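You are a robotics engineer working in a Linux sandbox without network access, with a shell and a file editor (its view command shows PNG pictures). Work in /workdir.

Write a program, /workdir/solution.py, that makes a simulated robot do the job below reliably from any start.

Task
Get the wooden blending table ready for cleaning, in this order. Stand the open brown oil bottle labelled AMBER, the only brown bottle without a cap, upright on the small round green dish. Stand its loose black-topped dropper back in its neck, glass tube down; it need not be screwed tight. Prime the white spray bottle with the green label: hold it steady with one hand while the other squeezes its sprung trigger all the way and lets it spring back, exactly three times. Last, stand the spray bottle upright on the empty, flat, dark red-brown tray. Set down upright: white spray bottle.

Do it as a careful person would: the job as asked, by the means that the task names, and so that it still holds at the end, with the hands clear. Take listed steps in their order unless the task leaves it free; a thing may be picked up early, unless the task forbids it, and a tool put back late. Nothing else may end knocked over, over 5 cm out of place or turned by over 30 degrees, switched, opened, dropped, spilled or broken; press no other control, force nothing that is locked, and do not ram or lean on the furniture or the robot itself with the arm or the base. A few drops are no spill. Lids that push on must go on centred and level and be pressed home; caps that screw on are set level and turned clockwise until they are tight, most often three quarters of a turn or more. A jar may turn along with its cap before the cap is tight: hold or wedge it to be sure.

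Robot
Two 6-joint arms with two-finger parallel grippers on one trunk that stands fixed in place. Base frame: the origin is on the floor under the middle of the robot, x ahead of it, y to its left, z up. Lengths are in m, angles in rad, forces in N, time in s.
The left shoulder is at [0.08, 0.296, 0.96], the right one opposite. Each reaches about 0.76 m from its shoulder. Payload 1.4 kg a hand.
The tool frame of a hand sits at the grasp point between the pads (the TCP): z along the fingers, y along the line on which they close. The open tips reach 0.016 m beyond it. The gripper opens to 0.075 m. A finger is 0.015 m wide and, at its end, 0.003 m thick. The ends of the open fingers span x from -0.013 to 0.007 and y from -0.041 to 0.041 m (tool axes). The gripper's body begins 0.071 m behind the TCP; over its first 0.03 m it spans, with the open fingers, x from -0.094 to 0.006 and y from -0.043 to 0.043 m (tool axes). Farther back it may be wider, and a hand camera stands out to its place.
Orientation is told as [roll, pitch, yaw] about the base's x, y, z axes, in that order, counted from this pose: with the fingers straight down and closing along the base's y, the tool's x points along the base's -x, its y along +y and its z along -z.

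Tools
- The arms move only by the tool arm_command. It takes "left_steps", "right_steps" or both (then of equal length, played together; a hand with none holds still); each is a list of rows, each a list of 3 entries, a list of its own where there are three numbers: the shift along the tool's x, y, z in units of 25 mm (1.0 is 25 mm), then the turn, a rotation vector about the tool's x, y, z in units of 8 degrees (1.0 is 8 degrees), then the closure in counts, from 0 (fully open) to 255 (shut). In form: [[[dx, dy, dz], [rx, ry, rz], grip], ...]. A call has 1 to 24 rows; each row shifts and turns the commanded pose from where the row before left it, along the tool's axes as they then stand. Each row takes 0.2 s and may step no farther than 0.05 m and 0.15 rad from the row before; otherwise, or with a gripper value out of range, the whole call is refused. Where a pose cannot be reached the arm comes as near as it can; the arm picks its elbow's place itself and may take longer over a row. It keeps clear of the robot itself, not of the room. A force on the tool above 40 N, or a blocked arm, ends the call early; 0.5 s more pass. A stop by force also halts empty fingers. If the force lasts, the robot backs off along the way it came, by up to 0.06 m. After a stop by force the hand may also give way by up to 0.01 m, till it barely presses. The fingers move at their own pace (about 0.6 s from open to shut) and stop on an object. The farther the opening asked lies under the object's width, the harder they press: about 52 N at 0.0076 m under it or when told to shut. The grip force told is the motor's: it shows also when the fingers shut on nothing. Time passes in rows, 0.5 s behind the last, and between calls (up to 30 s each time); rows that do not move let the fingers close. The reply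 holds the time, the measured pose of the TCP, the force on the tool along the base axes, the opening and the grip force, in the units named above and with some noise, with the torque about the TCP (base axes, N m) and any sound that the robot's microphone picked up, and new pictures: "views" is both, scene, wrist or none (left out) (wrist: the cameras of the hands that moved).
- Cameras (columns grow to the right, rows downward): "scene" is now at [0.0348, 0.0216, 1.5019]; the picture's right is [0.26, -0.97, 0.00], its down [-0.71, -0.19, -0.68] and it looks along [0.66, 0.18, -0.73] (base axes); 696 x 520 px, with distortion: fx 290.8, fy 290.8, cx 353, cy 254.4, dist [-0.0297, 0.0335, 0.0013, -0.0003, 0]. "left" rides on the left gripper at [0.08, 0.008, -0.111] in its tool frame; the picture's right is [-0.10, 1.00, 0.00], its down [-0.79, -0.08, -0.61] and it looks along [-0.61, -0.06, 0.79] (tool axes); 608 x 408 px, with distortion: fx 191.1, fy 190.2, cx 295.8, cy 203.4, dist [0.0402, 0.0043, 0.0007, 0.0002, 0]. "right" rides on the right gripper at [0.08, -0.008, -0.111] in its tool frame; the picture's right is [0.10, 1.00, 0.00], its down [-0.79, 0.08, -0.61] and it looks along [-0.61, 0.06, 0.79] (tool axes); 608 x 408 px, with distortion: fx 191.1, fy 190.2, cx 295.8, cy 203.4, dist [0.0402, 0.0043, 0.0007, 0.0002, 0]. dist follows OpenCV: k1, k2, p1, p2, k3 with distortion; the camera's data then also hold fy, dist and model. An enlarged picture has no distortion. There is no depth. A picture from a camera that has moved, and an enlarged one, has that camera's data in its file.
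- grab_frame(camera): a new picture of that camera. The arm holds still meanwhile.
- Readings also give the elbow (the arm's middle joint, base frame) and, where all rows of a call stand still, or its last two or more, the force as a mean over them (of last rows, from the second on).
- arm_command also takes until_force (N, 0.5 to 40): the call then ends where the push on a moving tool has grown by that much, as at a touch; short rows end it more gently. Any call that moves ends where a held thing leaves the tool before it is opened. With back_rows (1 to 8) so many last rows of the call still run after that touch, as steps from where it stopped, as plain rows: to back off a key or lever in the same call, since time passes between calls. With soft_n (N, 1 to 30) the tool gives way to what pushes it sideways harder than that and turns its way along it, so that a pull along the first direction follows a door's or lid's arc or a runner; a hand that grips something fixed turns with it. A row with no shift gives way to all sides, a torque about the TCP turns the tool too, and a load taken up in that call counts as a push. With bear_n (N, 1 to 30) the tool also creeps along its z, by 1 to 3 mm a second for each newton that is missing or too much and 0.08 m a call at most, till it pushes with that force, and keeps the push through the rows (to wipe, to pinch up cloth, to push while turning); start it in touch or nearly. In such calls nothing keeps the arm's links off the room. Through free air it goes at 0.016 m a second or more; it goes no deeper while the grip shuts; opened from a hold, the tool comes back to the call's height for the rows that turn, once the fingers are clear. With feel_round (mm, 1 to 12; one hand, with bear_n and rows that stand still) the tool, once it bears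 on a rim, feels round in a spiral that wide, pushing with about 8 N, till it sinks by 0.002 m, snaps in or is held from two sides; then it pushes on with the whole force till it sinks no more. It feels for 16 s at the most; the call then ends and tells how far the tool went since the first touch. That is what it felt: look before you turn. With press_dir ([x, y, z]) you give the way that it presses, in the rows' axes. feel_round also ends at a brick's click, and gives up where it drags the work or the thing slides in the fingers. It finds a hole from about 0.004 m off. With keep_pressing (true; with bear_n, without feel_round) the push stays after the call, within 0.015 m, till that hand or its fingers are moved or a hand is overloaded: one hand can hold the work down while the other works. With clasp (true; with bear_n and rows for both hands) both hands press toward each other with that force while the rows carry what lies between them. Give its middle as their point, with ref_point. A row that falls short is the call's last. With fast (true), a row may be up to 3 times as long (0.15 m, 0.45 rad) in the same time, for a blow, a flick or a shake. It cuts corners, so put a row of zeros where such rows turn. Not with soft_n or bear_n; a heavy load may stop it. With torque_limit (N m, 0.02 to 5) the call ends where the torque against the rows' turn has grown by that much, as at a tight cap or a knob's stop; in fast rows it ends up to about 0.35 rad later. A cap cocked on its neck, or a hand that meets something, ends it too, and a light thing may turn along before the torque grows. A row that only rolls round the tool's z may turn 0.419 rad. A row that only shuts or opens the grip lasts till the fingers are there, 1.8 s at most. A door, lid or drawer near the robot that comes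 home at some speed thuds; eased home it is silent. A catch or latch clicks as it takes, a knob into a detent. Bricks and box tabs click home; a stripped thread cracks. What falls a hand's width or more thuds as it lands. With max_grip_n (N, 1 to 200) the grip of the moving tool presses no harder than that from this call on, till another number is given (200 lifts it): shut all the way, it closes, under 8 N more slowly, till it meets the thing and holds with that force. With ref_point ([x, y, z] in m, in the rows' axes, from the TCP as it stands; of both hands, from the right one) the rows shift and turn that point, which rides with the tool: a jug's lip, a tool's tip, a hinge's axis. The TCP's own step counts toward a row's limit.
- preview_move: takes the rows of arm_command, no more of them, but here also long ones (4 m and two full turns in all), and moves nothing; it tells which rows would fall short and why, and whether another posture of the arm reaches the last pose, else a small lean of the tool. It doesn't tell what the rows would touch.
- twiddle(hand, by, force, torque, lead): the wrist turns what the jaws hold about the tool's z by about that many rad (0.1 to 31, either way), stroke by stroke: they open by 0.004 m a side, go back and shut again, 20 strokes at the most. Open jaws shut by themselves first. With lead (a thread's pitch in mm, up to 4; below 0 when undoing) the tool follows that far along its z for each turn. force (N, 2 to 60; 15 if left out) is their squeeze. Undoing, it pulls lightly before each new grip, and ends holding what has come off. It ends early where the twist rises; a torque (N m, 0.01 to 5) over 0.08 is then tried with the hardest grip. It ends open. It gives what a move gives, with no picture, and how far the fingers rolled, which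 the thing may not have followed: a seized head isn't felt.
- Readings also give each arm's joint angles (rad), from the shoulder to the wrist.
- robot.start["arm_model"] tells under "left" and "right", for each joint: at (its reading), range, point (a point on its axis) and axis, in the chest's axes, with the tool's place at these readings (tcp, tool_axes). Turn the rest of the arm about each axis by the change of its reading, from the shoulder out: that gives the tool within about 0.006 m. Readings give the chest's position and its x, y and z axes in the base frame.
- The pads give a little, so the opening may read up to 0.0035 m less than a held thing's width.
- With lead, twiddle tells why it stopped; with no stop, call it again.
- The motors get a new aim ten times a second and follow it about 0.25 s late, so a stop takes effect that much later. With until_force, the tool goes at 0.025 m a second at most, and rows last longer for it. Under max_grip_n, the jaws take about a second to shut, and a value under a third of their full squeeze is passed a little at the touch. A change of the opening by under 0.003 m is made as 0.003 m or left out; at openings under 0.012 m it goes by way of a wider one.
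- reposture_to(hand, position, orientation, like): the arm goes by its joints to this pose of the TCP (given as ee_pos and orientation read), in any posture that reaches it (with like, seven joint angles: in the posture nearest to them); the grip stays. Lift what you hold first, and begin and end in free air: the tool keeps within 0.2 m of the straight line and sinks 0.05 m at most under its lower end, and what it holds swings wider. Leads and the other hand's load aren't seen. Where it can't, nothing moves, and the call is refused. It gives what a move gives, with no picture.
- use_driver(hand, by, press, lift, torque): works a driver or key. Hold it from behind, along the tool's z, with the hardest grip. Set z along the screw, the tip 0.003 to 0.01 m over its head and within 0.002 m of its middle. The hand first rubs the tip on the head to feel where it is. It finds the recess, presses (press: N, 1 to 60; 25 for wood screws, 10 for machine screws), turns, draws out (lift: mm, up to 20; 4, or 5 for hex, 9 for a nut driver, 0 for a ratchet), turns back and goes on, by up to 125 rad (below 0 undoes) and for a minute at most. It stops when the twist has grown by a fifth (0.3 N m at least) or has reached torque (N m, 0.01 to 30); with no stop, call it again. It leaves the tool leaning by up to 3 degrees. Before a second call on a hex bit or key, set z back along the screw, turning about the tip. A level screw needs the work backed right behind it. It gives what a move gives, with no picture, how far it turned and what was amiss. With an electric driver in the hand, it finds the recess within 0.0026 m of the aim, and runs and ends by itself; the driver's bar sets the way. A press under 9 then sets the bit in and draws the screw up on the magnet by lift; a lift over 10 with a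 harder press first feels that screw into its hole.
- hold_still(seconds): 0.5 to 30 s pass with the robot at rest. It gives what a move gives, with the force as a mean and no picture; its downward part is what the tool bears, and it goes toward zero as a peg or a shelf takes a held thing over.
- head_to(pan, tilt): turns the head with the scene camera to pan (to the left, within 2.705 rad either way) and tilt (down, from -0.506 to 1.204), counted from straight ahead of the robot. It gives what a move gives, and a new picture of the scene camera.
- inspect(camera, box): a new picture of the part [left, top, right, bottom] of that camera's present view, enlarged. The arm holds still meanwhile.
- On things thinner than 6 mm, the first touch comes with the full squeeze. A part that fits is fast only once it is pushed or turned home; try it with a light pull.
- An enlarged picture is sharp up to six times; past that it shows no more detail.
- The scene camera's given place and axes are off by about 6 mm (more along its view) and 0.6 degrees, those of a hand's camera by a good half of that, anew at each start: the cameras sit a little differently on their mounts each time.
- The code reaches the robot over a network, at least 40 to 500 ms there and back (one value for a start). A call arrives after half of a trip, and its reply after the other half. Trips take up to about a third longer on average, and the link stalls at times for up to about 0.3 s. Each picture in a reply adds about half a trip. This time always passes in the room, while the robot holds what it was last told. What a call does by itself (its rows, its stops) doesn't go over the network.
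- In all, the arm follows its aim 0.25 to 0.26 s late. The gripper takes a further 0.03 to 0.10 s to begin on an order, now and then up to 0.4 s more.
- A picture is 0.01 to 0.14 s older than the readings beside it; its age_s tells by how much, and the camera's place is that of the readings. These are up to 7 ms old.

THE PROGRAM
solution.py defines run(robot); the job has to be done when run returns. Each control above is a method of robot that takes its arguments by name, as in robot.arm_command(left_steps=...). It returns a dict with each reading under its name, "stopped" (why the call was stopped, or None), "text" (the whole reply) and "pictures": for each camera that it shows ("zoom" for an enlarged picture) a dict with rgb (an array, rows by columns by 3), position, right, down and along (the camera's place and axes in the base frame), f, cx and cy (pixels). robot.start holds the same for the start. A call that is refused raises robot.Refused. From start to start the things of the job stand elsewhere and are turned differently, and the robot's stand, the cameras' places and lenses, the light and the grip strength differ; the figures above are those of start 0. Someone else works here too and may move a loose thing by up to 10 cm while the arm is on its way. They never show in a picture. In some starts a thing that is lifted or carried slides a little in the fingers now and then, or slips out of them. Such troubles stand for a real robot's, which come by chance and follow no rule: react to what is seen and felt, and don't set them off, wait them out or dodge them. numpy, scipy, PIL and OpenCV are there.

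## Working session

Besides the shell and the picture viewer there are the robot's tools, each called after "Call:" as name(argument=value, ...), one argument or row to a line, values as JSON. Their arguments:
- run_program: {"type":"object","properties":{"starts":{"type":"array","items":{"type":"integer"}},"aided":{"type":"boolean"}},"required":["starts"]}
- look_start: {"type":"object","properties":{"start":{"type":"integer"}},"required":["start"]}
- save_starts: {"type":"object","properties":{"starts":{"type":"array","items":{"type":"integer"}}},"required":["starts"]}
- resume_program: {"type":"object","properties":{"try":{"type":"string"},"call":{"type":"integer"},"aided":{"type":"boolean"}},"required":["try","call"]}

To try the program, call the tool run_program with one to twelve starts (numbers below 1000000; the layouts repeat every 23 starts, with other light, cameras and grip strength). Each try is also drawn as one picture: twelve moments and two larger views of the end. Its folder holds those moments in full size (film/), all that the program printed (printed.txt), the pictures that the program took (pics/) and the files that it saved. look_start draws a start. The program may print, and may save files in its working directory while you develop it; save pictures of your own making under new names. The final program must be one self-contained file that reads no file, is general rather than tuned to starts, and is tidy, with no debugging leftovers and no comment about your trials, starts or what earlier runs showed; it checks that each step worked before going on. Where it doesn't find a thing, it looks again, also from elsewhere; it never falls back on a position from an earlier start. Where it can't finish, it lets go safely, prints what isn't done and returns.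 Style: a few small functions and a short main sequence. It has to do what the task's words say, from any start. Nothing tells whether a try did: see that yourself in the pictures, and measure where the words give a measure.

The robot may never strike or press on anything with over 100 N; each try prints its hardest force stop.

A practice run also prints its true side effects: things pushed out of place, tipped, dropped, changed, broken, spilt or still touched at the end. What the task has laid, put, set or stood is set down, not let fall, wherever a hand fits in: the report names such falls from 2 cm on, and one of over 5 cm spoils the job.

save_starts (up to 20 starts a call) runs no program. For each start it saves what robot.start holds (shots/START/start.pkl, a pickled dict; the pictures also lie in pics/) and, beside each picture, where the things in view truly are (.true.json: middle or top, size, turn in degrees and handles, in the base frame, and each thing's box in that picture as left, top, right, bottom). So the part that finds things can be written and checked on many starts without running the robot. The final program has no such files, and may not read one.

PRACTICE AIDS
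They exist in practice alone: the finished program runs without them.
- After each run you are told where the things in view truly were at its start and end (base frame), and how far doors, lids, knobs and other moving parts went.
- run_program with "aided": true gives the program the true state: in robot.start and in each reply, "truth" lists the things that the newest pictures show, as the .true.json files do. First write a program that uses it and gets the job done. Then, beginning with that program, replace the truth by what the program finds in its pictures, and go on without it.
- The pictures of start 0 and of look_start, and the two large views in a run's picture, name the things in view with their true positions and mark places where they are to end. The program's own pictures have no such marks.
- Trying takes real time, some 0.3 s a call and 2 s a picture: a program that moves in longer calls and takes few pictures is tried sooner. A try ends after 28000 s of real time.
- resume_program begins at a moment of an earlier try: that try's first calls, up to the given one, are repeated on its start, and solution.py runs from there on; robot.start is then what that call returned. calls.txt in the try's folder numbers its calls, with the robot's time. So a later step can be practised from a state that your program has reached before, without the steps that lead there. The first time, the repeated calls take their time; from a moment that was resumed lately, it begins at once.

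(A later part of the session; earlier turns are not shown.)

```bash
cd /workdir && cat src/45_find.py src/50_arm.py
```

```text
# ---------------------------------------------------------------- finding things

def lattice(toward, across, heights):
    return np.stack(np.meshgrid(toward, across, heights), -1).reshape(-1, 3) / 1000


def arc(radii, height, half=180):
    a = np.linspace(-half, half, 12) * DEG
    return np.array([(r * np.cos(t), r * np.sin(t), height) for r in radii for t in a]) / 1000


# Colour, whether it is wanted, and points (toward the camera, across, up) where that is tested.
PROBES = {
    "bottle": [("dark", True, lattice(0, [-10, 0, 10], [68, 76])), ("dark", True, lattice(20, [-7, 0, 7], 5)),
               ("oil", True, lattice(0, [-14, 0, 14], [20, 35, 50])), ("oil", False, arc([33], 0, 80)),
               ("oil", False, lattice(0, [-30, 30, 0], [15, 45, 115]))],
    "dropper": [("black", True, lattice(0, [-6, 0, 6], [68, 74, 80])), ("black", True, lattice(0, 0, [92, 100])),
                ("oil", False, lattice(0, [-20, 20], [62, 72, 82])), ("oil", False, lattice(12, [-8, 0, 8], [40, 52]))],
    "dish": [("green", True, arc([15, 30], 8)), ("green", False, arc([48], 8))],
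    "tray": [("dim", True, arc([25, 48], 4)), ("dim", False, arc([100], 4))],
    "spray": [("pale", True, lattice(0, [-15, 0, 15], [105, 130, 150])), ("pale", True, lattice(0, 0, [180, 195, 260])),
              ("pale", True, lattice(22, [-8, 8], 3)), ("pale", False, lattice(0, [-28, 28], [185, 195])),
              ("pale", False, arc([60], 0, 70))],
    "fallen bottle": [("label", True, arc([4, 14], 24)), ("dark", True, arc([12, 24], 24)), ("dark", False, arc([65, 80], 10))],
    "fallen dropper": [("black", True, arc([2, 8], 13)), ("dark", False, arc([30, 45], 5))],
}
YAWS = dict.fromkeys(["spray", *FALLEN.values()], np.arange(0, 360, 15) * DEG) | {"tray": np.arange(0, 180, 10) * DEG}


def candidates(sight, kind, most=5):
    """The places on the table where the colours best suit a standing thing of this kind."""
    spots = table_grid(0.004).reshape(-1, 3)
    score = np.ones(len(spots))
    for colour, wanted, points in PROBES[kind]:
        toward = unit((sight.view.position - spots) * [1, 1, 0])
        frames = np.stack([toward, np.cross(UP, toward), np.broadcast_to(UP, toward.shape)], 1)
        pixels = sight.view.pixels(spots[:, None] + points @ frames)
        values = sample(sight.maps[colour], pixels)
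        score *= ((values if wanted else 1 - values) * sight.view.shows(pixels)).mean(1)
        spots, score = spots[score > 0.12], score[score > 0.12]
        if not len(spots):
            return []
    best = []
    for spot in spots[np.argsort(-score)]:
        if len(best) < most and all(np.linalg.norm(spot - other) > 0.045 for other in best):
            best.append(spot)
    return best


def capped(sight, pose):
    """Whether this bottle wears a black cap where an open one shows its brown neck."""
    frame = Pose(pose.p, rot(UP * bearing(sight.view.position - pose.p)))
    neck, shoulder = (np.median(sample(sight.maps["rgb"][..., 0], sight.view.pixels(place(frame, points))))
                      for points in (lattice(8, range(-5, 6), range(85, 92)), lattice(19, range(-9, 10), range(62, 73))))
    return neck < 0.6 * shoulder


def front_edge(sight):
    """How far ahead the table top begins."""
    grid = table_grid(0.005)[:50, 50:170]
    off = np.median(sample(sight.maps["dim"], sight.view.pixels(grid)), 1) > 0.5
    return grid[np.flatnonzero(off).max() if off.any() else 0, 0, 0]


def clutter(sight, edge, known):
    """Blocks round the dark, tall things that stand on the table besides the known ones."""
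    grid = table_grid(0.008)

    def share(colour, heights):
        return np.mean([sample(sight.maps[colour], sight.view.pixels(grid + h * UP)) for h in heights], 0)

    solid = (share("dark", [0.004, 0.07, 0.08, 0.1]) > 0.75) & (share("oil", [0.02, 0.04, 0.055]) > 0.75)
    solid &= sight.view.shows(sight.view.pixels(grid)) & (grid[..., 0] > edge + 0.12)
    for kind, pose in known.items():
        solid &= np.linalg.norm((grid - pose.p)[..., :2], axis=2) > (0.1 if kind == "tray" else 0.055)
    fronts = [strip[marks] for strip, marks in zip(np.array_split(grid, 50, 1), np.array_split(solid, 50, 1))]
    return [(cells[0, 0] + 0.15, cells[:, 1].mean(), 0, 0.15, 0.012, 0.005, TABLE, TABLE + 0.13) for cells in fronts if len(cells) > 3]


# ---------------------------------------------------------------- the arms
# A stance is a pose of the TCP: x, y, z, heading, pitch. The jaws are level, but fingers
# that point well down also slant away from the robot, which lets the arm reach farther.

OPEN, SHUT, STEEP = 0.075, 255, 90 * DEG
PIVOT = np.array([0, 0, 0.22])  # from where a hand's unread tilt begins to its TCP
FINGER_TIP = np.array([(6, 0, 16), (6, 3, 16), (-9, 0, 16), (-15, 0, 0), (-22, 0, -10), (6, 0, -10), (6, 7.5, -10)]) / 1000
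FINGER_ROOT = np.array([(-22, 0, -10), (6, 7.5, -10), (6, 0, -10), (-56, 0, -43), (-80, 0, -58), (6, 23.5, -48),
                        (6, 23.5, -70), (-60, 23.5, -70)]) / 1000
PALM = lattice([-94, -44, 6], [-43, 0, 43], [-71, -98])
WRIST = np.array([(-44, 0, -115, 30), (-44, 0, -160, 38), (-105, 0, -166, 38), (82, 0, -119, 17), (45, 0, -120, 8),
                  (12, 0, -121, 8)]) / 1000


def finger_parts(opening, outward=1):
    """The convex parts of both fingers; the root of the inner one is shorter."""
    parts = [(FINGER_TIP, 1), (FINGER_ROOT, 1), (FINGER_TIP, -1), (np.maximum(FINGER_ROOT, [-1, -1, -0.062]), -1)]
    return [(part + [0, opening / 2, 0]) * [1, side * outward, 1] for part, side in parts]


def hand_parts(opening):
    return finger_parts(opening) + [PALM]


def hand_balls(opening):
    """The hand as balls (x, y, z, radius) in the tool frame."""
    points = np.unique(np.vstack(hand_parts(opening)), axis=0)
    return np.vstack([np.c_[points, np.full(len(points), 0.004)], WRIST])


def pose_at(stance):
    stance = np.asarray(stance)
    heading, pitch = stance[..., 3:4], stance[..., 4:5]
    slant = -20 * DEG * np.sin(heading) * ramp(pitch, 46 * DEG, 55 * DEG)
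    return Pose(stance[..., :3], rot(heading * UP) @ rot(slant * [1, 0, 0]) @ rot(pitch * [0, 1, 0]) @ FINGERS_AHEAD)


def stance_of(pose):
    heading = bearing(np.cross(pose.R[:, 1], UP))
    return np.r_[pose.p, heading, np.arctan2(-pose.R[2, 2], pose.R[:, 2] @ level(heading))]


def linkage(base, poses):
    """For many poses: whether the arm reaches them, its strain, and balls along its links."""
    x, y, z = np.moveaxis(poses.R, -1, 0)
    wrist = poses.p - 0.1663 * z - 0.044 * x - base
    out = unit(wrist * [1, 1, 0])
    side = np.cross(UP, out)
    bend, pitch = np.arcsin((z * side).sum(1).clip(-1, 1)), np.arctan2(-z[:, 2], (z * out).sum(1))
    roll, radius = np.arctan2((x * side).sum(1), (y * side).sum(1)), (wrist * out).sum(1)
    far, high = radius - 0.02 - 0.074 * np.cos(pitch), wrist[:, 2] + 0.074 * np.sin(pitch)
    span = np.hypot(far, high)
    upper = np.arctan2(high, far) + np.arccos(((0.264 ** 2 + span ** 2 - 0.2522 ** 2) / (0.528 * span)).clip(-1, 1))
    elbow_far, elbow_high = 0.264 * np.cos(upper), 0.264 * np.sin(upper)
    flex = pitch + np.arctan2(high - elbow_high, far - elbow_far) - 0.24
    reached = ((span < 0.508) & (span > 0.17) & (radius > 0.07) & (out[:, 0] > 0.1) & (upper < 2.7)
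               & (np.abs(flex) < 1.42) & (np.abs(bend) < 1.2) & (np.abs(roll) < 1.95))
    elbow, joint = (base + (0.02 + f)[:, None] * out + h[:, None] * UP for f, h in ((elbow_far, elbow_high), (far, high)))
    links = [elbow + t * (joint - elbow) for t in np.linspace(0, 1, 5)] + [(elbow + base) / 2]
    balls = np.dstack([np.stack(links, 1), np.full((len(span), len(links)), 0.05)])
    return reached, bend ** 2 + 2 * ramp(span, 0.475, 0.51), balls


class Arm:
    """One arm. Its pose is the reading, corrected by what the cameras last showed."""

    def __init__(self, robot, side):
        self.robot, self.side = robot, side
        outward = 1 if side == "left" else -1
        self.base = np.array([0.06, 0.3 * outward, 0.96])
        self.home = np.r_[self.base + 0.2 * level(30 * DEG * outward) + 0.19 * UP, 30 * DEG * outward, 40 * DEG]
        self.reply, self.grip, self.grasp, self.holding = robot.start, 0, None, 0.0
        self.turn, self.shift, self.shifts = np.eye(3), np.zeros(3), []
        self.command = self.reading

    @property
    def reading(self):
        turn = Rotation.from_euler("xyz", self.reply[self.side + "_orientation"]).as_matrix()
        return Pose(np.array(self.reply[self.side + "_ee_pos"]), turn @ FINGERS_DOWN)

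    @property
    def pose(self):
        p, R = self.reading
        return Pose(p + self.shift + R @ (self.turn @ PIVOT - PIVOT), R @ self.turn)

    @property
    def lead(self):
        """How far the command lies ahead of the tool; it grows with the load on the soft joints."""
        return within(self.reading, self.command)

    @property
    def width(self):
        return self.reply[self.side + "_width"]

    @property
    def balls(self):
        """The hand and the links as balls, where they are now."""
        own, pose = hand_balls(self.width), self.pose
        return np.vstack([np.c_[place(pose, own[:, :3]), own[:, 3]], linkage(self.base + self.shift, Pose(pose.p[None], pose.R[None]))[2][0]])

    def send(self, rows, **options):
        self.reply = self.robot.arm_command(**{self.side + "_steps": rows}, **options)
        astray = self.grip < SHUT and np.linalg.norm(rotvec(self.lead.R)) > 4 * DEG
        if astray or self.reply["stopped"]:  # the command was cut short
            self.command = self.reading
        if self.width < self.holding or "left the tool" in (self.reply["stopped"] or ""):
            self.holding = 0.0
            raise Setback(f"the {self.side} hand has lost its hold")
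        if self.reply["stopped"]:
            raise Setback(f"the {self.side} arm was stopped: {self.reply['stopped']}")

    def follow(self, way, step):
        poses = [self.pose] + paced([self.pose] + way, step)
        for first in range(0, len(poses) - 1, 24):
            rows = []
            for last, pose in zip(poses[first:], poses[first + 1:first + 25]):
                shift, turn, axes = pose.p - last.p, pose.R @ last.R.T, self.command.R
                rows.append([(shift @ axes / 0.025).tolist(), (rotvec(turn) @ axes / (8 * DEG)).tolist(), self.grip])
                self.command = Pose(self.command.p + shift, turn @ axes)
            self.send(rows)

    def move(self, goal, step=0.015, near=None):
        """Go straight to goal; with near, correct till the hand rests that near it or something is in its way."""
        self.follow([goal], step)
        unmet = np.zeros(3)
        for _ in range(4 if near else 0):
            miss = goal.p - self.pose.p
            if np.linalg.norm(miss) < near:
                return
            self.follow([goal], step)
            left = goal.p - self.pose.p
            unmet += left
            if np.linalg.norm(unmet) > 0.016 and np.linalg.norm(left) > max(0.006, 0.75 * np.linalg.norm(miss)):
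                return self.follow([shifted(self.pose, -unmet)], step)

    def ease(self, goal, lead):
        """Go toward goal while the command falls back to the given lead, so that a support takes the load over."""
        rest = riding(self.reading, lead)
        self.move(Pose(goal.p + rest.p - self.command.p, rest.R @ self.command.R.T @ goal.R), step=0.008)

    def jaws(self, opening, force=30):
        """Open or shut the fingers, and tell whether something clicked."""
        self.grip, self.holding = int(round(SHUT * (1 - opening / OPEN))), 0.0
        self.send([[[0, 0, 0], [0, 0, 0], self.grip]], max_grip_n=force)
        return "click" in (self.reply.get("heard") or "")
```

```bash
cd /workdir && cat src/60_plan.py src/65_bench.py
```

```text
# ---------------------------------------------------------------- planning
# An obstacle is an upright rounded block: x, y, yaw, half length, half width, rounding, bottom, top.

BLOCKS = {  # ahead of the middle, half length, half width, rounding, bottom, top
    "bottle": [(0, 0, 0, 0.022, 0, 0.093)],
    "dropper": [(0, 0, 0, 0.018, 0, 0.112)],
    "dish": [(0, 0, 0, 0.03, -0.1, -0.005)],
    "tray": [(0, 0.065, 0.045, 0, -0.1, -0.005)],
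    "spray": [(0, 0.022, 0, 0.03, 0, 0.14), (0, 0, 0, 0.026, 0.14, 0.2), (0.01, 0.038, 0, 0.014, 0.2, 0.27)],
    "fallen bottle": [(-0.01, 0.026, 0, 0.022, 0, 0.045)],
    "fallen dropper": [(-0.02, 0.045, 0, 0.012, 0, 0.026)],
}
LOADS = {  # the carried thing as balls
    "bottle": np.array([(0, 0, z, 22) for z in (25, 65)]) / 1000,
    "dropper": np.array([(0, 0, z, 8) for z in (8, 35, 70)]) / 1000,
    "spray": np.array([(x, 0, z, 30) for x in (-22, 22) for z in (32, 70, 110)] + [(x, 0, 245, 25) for x in (-20, 38)]) / 1000,
    "fallen bottle": np.array([(x, 0, 22, 22) for x in (-36, 14)]) / 1000,
    "fallen dropper": np.array([(x, 0, 13, 11) for x in (-65, -30, 0, 25)]) / 1000,
}

# height on the thing, distance short of its axis, pitch, heading from the thing's x, jaw opening, width when
# held, force, stand-off behind and above, how much the planner dislikes it, and offset along the thing's x.
Grasp = namedtuple("Grasp", "height short pitch heading opening width force back up cost ahead", defaults=[0])
AROUND = np.arange(0, 360, 10) * DEG
BODY = [Grasp(0.065, 0.012, 20 * DEG, h, OPEN, 0.058, 45, 0.095, 0.05, 0) for h in (0, np.pi)]
GRASPS = {
    "bottle": [Grasp(0.056, 0, p * DEG, h, OPEN, 0.043, 20, 0.075, 0.05, (35 - p) / 50)
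               for p in (20, 25, 30, 35) for h in AROUND],
    "dropper": [Grasp(0.076, 0, p * DEG, h, OPEN, 0.027, 20, 0.05, 0.08, (45 - p) / 50)
                for p in (25, 30, 35, 40, 45) for h in AROUND],
    "spray": BODY + [Grasp(0.187, -0.005, 0, h * DEG, 0.056, 0.03, 45, 0.094, 0, 1.5 + 0.7 * (abs(h) > 80))
                     for h in (*range(-90, 91, 15), 180)],
    "fallen bottle": [Grasp(0.025 if p < 50 else 0.029, 0, p * DEG, h, 0.068, 0.043, 20, 0.03, 0.06, (75 - p) / 80)
                      for p in (35, 45, 55, 65, 75) for h in (0, np.pi)],
    "fallen dropper": [Grasp(0.019 if p < 50 else 0.024, 0, p * DEG, h, 0.044, 0.027, 20, 0.03, 0.06, (75 - p) / 80)
                       for p in (38, 45, 55, 65, 75) for h in (0, np.pi)],
}
RIGHTING = {  # a grasp on the fallen thing, and the same once the thing is upright
    "bottle": (Grasp(0.029, 0.002, 110 * DEG, 0, 0.068, 0.043, 20, -0.012, 0.05, 0), GRASPS["bottle"][0]._replace(short=0.007)),
    "dropper": (Grasp(0.024, 0.002, 115 * DEG, 0, 0.044, 0.027, 20, -0.012, 0.05, 0), GRASPS["dropper"][0]._replace(short=0.011)),
}
LIFT = {"bottle": 0.028, "dropper": 0.112, "spray": 0.044, "fallen bottle": 0.028, "fallen dropper": 0.028}
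HOLDS = [BODY[0]._replace(short=0.015), BODY[1]._replace(short=0.024, cost=0.2)]  # the second keeps clear of the trigger
PINCHES = [Grasp(0.204, 0.003, 10 * DEG, h, OPEN, 0.0505, 60, 0.07, 0, 0, 0.0145) for h in (-np.pi / 2, np.pi / 2)]
TIGHT, ROOMY = 0.014, 0.04
Carry = namedtuple("Carry", "arm kind grasp source goal")


def yaw_of(pose):
    return bearing(pose.R[:, 0])


def blocks_of(kind, pose):
    yaw = yaw_of(pose)
    return [(*(pose.p + ahead * level(yaw))[:2], yaw, *size, pose.p[2] + low, pose.p[2] + high)
            for ahead, *size, low, high in BLOCKS[kind]]


def gaps(balls, blocks):
    """The distance from each ball to the nearest block."""
    x, y, z, radius = np.moveaxis(balls, -1, 0)
    least = np.ones_like(x)
    for bx, by, yaw, long, wide, rounding, low, high in blocks:
        c, s = np.cos(yaw), np.sin(yaw)
        along, across = np.abs((x - bx) * c + (y - by) * s) - long, np.abs((y - by) * c - (x - bx) * s) - wide
        beside, above = np.hypot(along.clip(0), across.clip(0)) - rounding, np.maximum(low - z, z - high)
        least = np.minimum(least, np.hypot(beside.clip(0), above.clip(0)) + np.maximum(beside, above).clip(None, 0))
    return least - radius


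def room(arm, stances, blocks, load=None, opening=OPEN):
    """For each stance, the clearance of arm and load (-1 out of reach) and the arm's strain."""
    poses = pose_at(stances.reshape(-1, 5))
    reached, strain, links = linkage(arm.base + arm.shift, poses)
    own = hand_balls(opening) if load is None else np.vstack([hand_balls(0.05), load])
    hand = np.dstack([poses.p[reached, None] + own[:, :3] @ poses.R[reached].transpose(0, 2, 1),
                      np.tile(own[:, 3], (reached.sum(), 1))])
    floor = (hand[..., 2] - hand[..., 3]).min(1) - TABLE + 0.02
    clear = np.full(len(reached), -1.0)
    clear[reached] = np.minimum(gaps(np.hstack([hand, links[reached]]), blocks).min(1), floor)
    return clear.reshape(stances.shape[:-1]), strain.reshape(stances.shape[:-1])


def sweep(arm, a, b, shares):
    """Stances from a to b, swinging about the arm's base; a share is one number, or one for each coordinate."""
    def polar(s):
        d = s[..., :2] - arm.base[:2]
        yaw = np.arctan2(d[..., 1], d[..., 0])
        bend = (s[..., 3] - yaw + np.pi) % (2 * np.pi) - np.pi
        return np.stack([yaw, np.hypot(d[..., 0], d[..., 1]), s[..., 2], bend, s[..., 4]], -1)[..., None, :]

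    yaw, far, z, bend, pitch = np.moveaxis(polar(a) + shares.reshape(len(shares), -1) * (polar(b) - polar(a)), -1, 0)
    return np.stack([arm.base[0] + far * np.cos(yaw), arm.base[1] + far * np.sin(yaw), z, yaw + bend, pitch], -1)


def route(arm, a, b, blocks, load=None):
    """The clearance and the stances of a roomy, short way from a to b; a load stays level and at its height."""
    direct = room(arm, sweep(arm, a, b, np.linspace(0.05, 1, 40)), blocks, load)[0].min()
    if direct > ROOMY:
        return direct, [a, b]
    shares, luck = np.linspace(0, 1, 20), np.random.default_rng(0)
    scatter = np.linspace(0, 1.4, 250)[:, None] * ([0.09, 0.09, 0.07, 0.35, 0.15] if load is None else [0.08, 0.08, 0, 0.3, 0])
    vias = sweep(arm, a, b, np.array([0.5])) + luck.normal(size=scatter.shape) * scatter
    vias = np.vstack([vias, sweep(arm, a, b, luck.integers(0, 3, (60, 5)) / 2)])
    ways = np.hstack([sweep(arm, a, vias, shares), sweep(arm, vias, b, shares)])
    clear = room(arm, ways[:, 2:], blocks, load)[0]
    strides = np.linalg.norm(np.diff(ways[:, 1:], axis=1) * [1, 1, 1, 0.2, 0.2], axis=2)
    costs = (strides * (1 + 40 * np.exp(-clear.clip(-0.03) / 0.015))).sum(1) + 300 * (TIGHT - clear.min(1)).clip(0)
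    return clear[costs.argmin()].min(), [a, vias[costs.argmin()], b]


def grasp_stance(grasp, pose):
    heading = yaw_of(pose) + grasp.heading
    return np.r_[place(pose, np.array([grasp.ahead, 0, grasp.height])) - grasp.short * level(heading), heading, grasp.pitch]


def stand_off(grasp, stance):
    """Where the hand waits and looks before it closes in, and where it goes after letting go."""
    heading = stance[..., 3:4]
    return stance + np.concatenate([-grasp.back * np.cos(heading), -grasp.back * np.sin(heading),
                                    0 * heading + grasp.up, 0 * heading, 0 * heading], -1)


def raised(stance, by):
    return stance + np.multiply.outer(by, [0, 0, 1, 0, 0])


def load_of(kind, grasp):
    hand = pose_at(grasp_stance(grasp, standing([0, 0])))
    return np.c_[(LOADS[kind][:, :3] + TABLE * UP - hand.p) @ hand.R, LOADS[kind][:, 3]]


def merit(arm, grasp, stances, blocks, lifts=0.0):
    """How good it is to grasp or let go at each stance: roomy and unstrained; -inf where it can't be done."""
    off = stand_off(grasp, stances)
    clear, strain = room(arm, np.stack([stances, off, (stances + off) / 2, raised(stances, lifts)], -2), blocks, None, grasp.opening)
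    clear = clear.min(-1)
    return np.where(clear > TIGHT, 60 * clear.clip(None, ROOMY) - strain.max(-1), -np.inf)


def put_merits(arm, kind, grasp, goals, blocks):
    """How good each goal is for a thing held with this grasp."""
    feet, headings = np.array([g.p for g in goals]), np.array([yaw_of(g) for g in goals]) + grasp.heading
    ahead = np.c_[np.cos(headings), np.sin(headings), 0 * headings]
    puts = np.c_[feet + grasp.height * UP - grasp.short * ahead, headings, 0 * headings + grasp.pitch]
    merits = merit(arm, grasp, puts, blocks, LIFT[kind] + TABLE - feet[:, 2])
    if kind == "dropper":  # the head and the hand have to see the tube from different sides
        merits -= 4 * ramp(np.abs(np.cross(ahead, unit(feet * [1, 1, 0]))[:, 2]), 0.65, 0.2)
    return merits


def hover(kind, grasp, pose):
    """The stance in which the thing is carried over this pose."""
    return raised(grasp_stance(grasp, pose), LIFT[kind] + TABLE - pose.p[2])


def plan_carry(arms, kind, pose, goals, costs, blocks, target):
    """The best arm, grasp and goal to carry a thing with, or None. target: the blocks of what it goes onto."""
    options, around = [], blocks + target
    for arm in arms:
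        for grasp in GRASPS[kind]:
            pick = grasp_stance(grasp, pose)
            first = merit(arm, grasp, pick, around, LIFT[kind]) - grasp.cost
            if first > -np.inf:
                total = first + put_merits(arm, kind, grasp, goals, blocks) - costs
                options += [(total[k], arm, grasp, goals[k]) for k in np.argsort(-total)[:3] if total[k] > -np.inf]
    for _, arm, grasp, goal in sorted(options, key=lambda option: -option[0])[:12]:
        ways = [(arm.home, stand_off(grasp, grasp_stance(grasp, pose)), around + blocks_of(kind, pose)),
                (hover(kind, grasp, pose), hover(kind, grasp, goal), blocks, load_of(kind, grasp)),
                (stand_off(grasp, grasp_stance(grasp, goal)), arm.home, around + blocks_of(kind, goal))]
        if all(route(arm, *way)[0] > TIGHT for way in ways):
            return Carry(arm, kind, grasp, pose, goal)
    return None


def priming_merits(arms, poses, blocks):
    """For each pose of the spray bottle, the merit of the best way to prime it, and that way."""
    def merits_of(arm, grasp):
        return merit(arm, grasp, np.array([grasp_stance(grasp, pose) for pose in poses]), blocks) - grasp.cost

    ways = [(holder, hold, squeezer, pinch) for holder, squeezer in (arms, arms[::-1]) for hold in HOLDS for pinch in PINCHES
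            if np.sin(hold.heading - pinch.heading) * squeezer.base[1] > 0]
    merits = [merits_of(*way[:2]) + merits_of(*way[2:]) for way in ways]
    return np.max(merits, 0), [ways[k] for k in np.argmax(merits, 0)]


# ---------------------------------------------------------------- cameras and what they have shown

WOOD = (190, 135, 86)
BALL = turned((700, -700), (1000, 0), (700, 700))[::4]
FOUND = dict.fromkeys(SHAPES, 0.5) | {"bottle": 0.42, "dish": 0.6, "tray": 0.55}  # the least quality of a fit
HIDDEN_BY = dict.fromkeys(SHAPES, ["spray"]) | {"spray": [], "bottle": ["spray", "dropper"], "dish": ["spray", "bottle"]}


class Camera:
    """The scene camera, or the camera of an arm, whose pose it corrects."""

    def __init__(self, robot, arms, arm=None):
        self.robot, self.arms, self.arm = robot, arms, arm
        self.name = arm.side if arm else "scene"
        self.woods, self.offset = [], np.zeros(3)
        if arm:
            self.find_mount(View(robot.start["pictures"][self.name]))

    def find_mount(self, view):
        """Measure by the open fingers in its picture how far the camera sits from its told place."""
        hand = seen = self.arm.reading
        sight = Sight(view, np.array((wood_colour(view) or [WOOD])[0]), [place(hand, PALM)])
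        fingers = [("steel", part) for part in finger_parts(self.arm.width, np.sign(self.arm.base[1]))]
        for _ in range(2):
            seen, quality = fit([sight], fingers, hand, spread_of(0.006, 0.006), seen)
        if quality > 0.35:
            self.offset = (hand.p - seen.p) @ hand.R

    def look(self, picture=None):
        """Take a picture and square it with the room."""
        self.picture = picture or self.robot.grab_frame(camera=self.name)["pictures"][self.name]
        told = View(self.picture)
        self.woods += wood_colour(told)
        hands = [place(self.arm.reading, part - self.offset) for part in hand_parts(self.arm.width)] if self.arm else []
        self.turn = squaring(told, uncovered(told, hands))
        if self.arm:
            self.arm.turn = self.arm.reading.R.T @ self.turn @ self.arm.reading.R
        return self.sight(self.picture)

    def view(self, picture):
        if not self.arm:
            return View(picture, self.turn, self.offset)
        mount = picture["position"] - place(self.arm.reading, -self.offset)
        return View(picture, self.turn, self.arm.pose.p + self.turn @ mount - picture["position"])

    def sight(self, picture, covers=()):
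        own = [place(arm.pose, part) for arm in self.arms for part in hand_parts(arm.width)]
        if not self.arm:
            own += [ball[:3] + ball[3] * BALL for arm in self.arms for ball in arm.balls if ball[3] > 0.01]
        return Sight(self.view(picture), np.median(self.woods or [WOOD], 0), own + list(covers))

    def zoom(self, points, margin, covers=()):
        """An enlarged sight of these points and a margin round them."""
        view = self.view(self.picture)
        pixels = view.pixels(np.vstack([points + margin * side * axis for axis in view.axes[:2] for side in (1, -1)]))
        low, high = pixels.min(0).clip(0, view.size), pixels.max(0).clip(0, view.size)
        half = max(((high - low) / view.size).max(), 1 / 6) * view.size / 2
        middle = ((low + high) / 2).clip(half, view.size - half)
        box = [int(v) for v in np.r_[middle - half, middle + half]]
        return self.sight(self.robot.inspect(camera=self.name, box=box)["pictures"]["zoom"], covers)


def cloud_of(kind, pose):
    return place(pose, np.vstack([cloud for _, cloud in SHAPES[kind]]))


def spread_of(across, up, tilt=0.001, yaw=0.001):
    return np.array([across, across, up, tilt, tilt, yaw])


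def locate(sight, kind, guess, reach, up=0.0003, yaws=(0,)):
    """Pose and quality of an upright thing near guess: within reach on the level, about up in height, at these turns."""
    shape = SHAPES[kind]
    ray = unit(place(guess, middle_of(shape)) - sight.view.position)
    depths = np.linspace(-reach, reach, 7) if up > 0.001 else [0]
    starts = [slide(sight, shape, Pose(guess.p + d * ray, rot(UP * yaw) @ guess.R), reach) for yaw in yaws for d in depths]
    found = []
    for _, start in sorted(starts, key=lambda s: -s[0])[:4]:
        spread = spread_of(reach, up, yaw=0.2 if kind in YAWS and up < 0.001 else 0.001)
        pose, quality = fit([sight], shape, Pose(guess.p, start.R), spread, start)
        found.append((pose, (quality + slide(sight, shape, pose, 0.002)[0]) / 2))
    return max(found, key=lambda f: f[1] + 0.3 * shown(sight, kind, f[0]))


def shown(sight, kind, pose):
    """The share of a thing that nothing known hides in this sight."""
    return sight.shows(sight.view.pixels(cloud_of(kind, pose))).mean()


class Bench:
    """The robot, and what it knows of the table and of the job."""

    def __init__(self, robot):
        self.robot = robot
        self.arms = [Arm(robot, side) for side in ("left", "right")]
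        self.scene = Camera(robot, self.arms)
        self.cameras = {arm: Camera(robot, self.arms, arm) for arm in self.arms}
        self.things, self.seen, self.clutter, self.edge, self.load = {}, set(), [], 0.0, None
        self.handled, self.placed, self.seated, self.strokes, self.clearings, self.tried = set(), {}, False, 0, 0, []

    def knows(self, kind):
        return kind in self.things or FALLEN.get(kind) in self.things

    def blocks(self, *without):
        return self.clutter + [b for kind, pose in self.things.items() if kind not in without for b in blocks_of(kind, pose)]

    def close_up(self, camera, kind, pose, margin):
        """An enlarged sight of a thing, without what is carried, stands on it or, for the head, before it."""
        def hides(where):
            return apart(where, pose) < 0.04 or camera is self.scene and np.hypot(*where.p[:2]) < np.hypot(*pose.p[:2])

        before = [(other, where) for other, where in self.things.items() if other in HIDDEN_BY[kind] and hides(where)]
        before += [(self.load.kind, self.load.pose)] if self.load else []
        return camera.zoom(cloud_of(kind, pose), margin, [place(where, part) for other, where in before for _, part in SHAPES[other]])

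    def lookalike(self, sight, kind, pose):
        """Whether what fits here is one of the capped bottles."""
        if kind == "bottle":
            return capped(sight, pose) and not ("dropper" in self.things and apart(self.things["dropper"], pose) < 0.015)
        return kind in FALLEN.values() and gaps(np.r_[pose.p + 0.02 * UP, 0], self.clutter) < 0

    def find(self, camera, sight, kind):
        """Look for a thing, first where it was; it is forgotten if that place is in view and empty."""
        last, hidden = self.things.pop(kind, None), False
        if last:
            close = self.close_up(camera, kind, last, 0.03)
            pose, quality = locate(close, kind, last, 0.02)
            hidden = shown(close, kind, last) < 0.5
            if quality > (0.55 if kind == "spray" else 0.35 if apart(pose, last) < 0.015 else FOUND[kind]):
                self.things[kind] = pose
                return True
        for guess in map(standing, candidates(sight, kind) + ([last.p] if last else [])):
            close = self.close_up(camera, kind, guess, 0.04)
            pose, quality = locate(close, kind, guess, 0.035, yaws=YAWS.get(kind, [0]))
            if quality > FOUND[kind] and not self.lookalike(close, kind, pose):
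                self.things[kind] = pose
                return True
        if hidden:
            self.things[kind] = last
        return False

    def survey(self, kinds=THINGS):
        sight = self.scene.look(self.robot.head_to(pan=0.05, tilt=0.8)["pictures"]["scene"])
        self.seen -= {*kinds, *map(FALLEN.get, kinds)}
        for kind in kinds:
            if self.find(self.scene, sight, kind):
                self.seen.add(kind)
                self.things.pop(FALLEN.get(kind), None)
            elif kind in self.handled & set(FALLEN) and self.find(self.scene, sight, FALLEN[kind]):
                self.seen.add(FALLEN[kind])
                self.things.pop(kind, None)
                self.placed[kind] = False
        if len(kinds) > 1:
            self.edge = front_edge(sight)
            self.clutter = clutter(sight, self.edge, self.things)

    def gauge(self):
        """Correct the scene camera's place along its view by the sizes in which it shows the things."""
        rises = []
        for kind, pose in self.things.items():
            close, seen = self.close_up(self.scene, kind, pose, 0.02), pose
            for _ in range(3):
                seen = fit([close], SHAPES[kind], pose, spread_of(0.1, 0.1), seen)[0]
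            rises.append(seen.p[2] - pose.p[2])
        along = np.array(self.scene.picture["along"])
        self.scene.offset = np.median(rises or [0]).clip(-0.025, 0.025) * along / -along[2]
```

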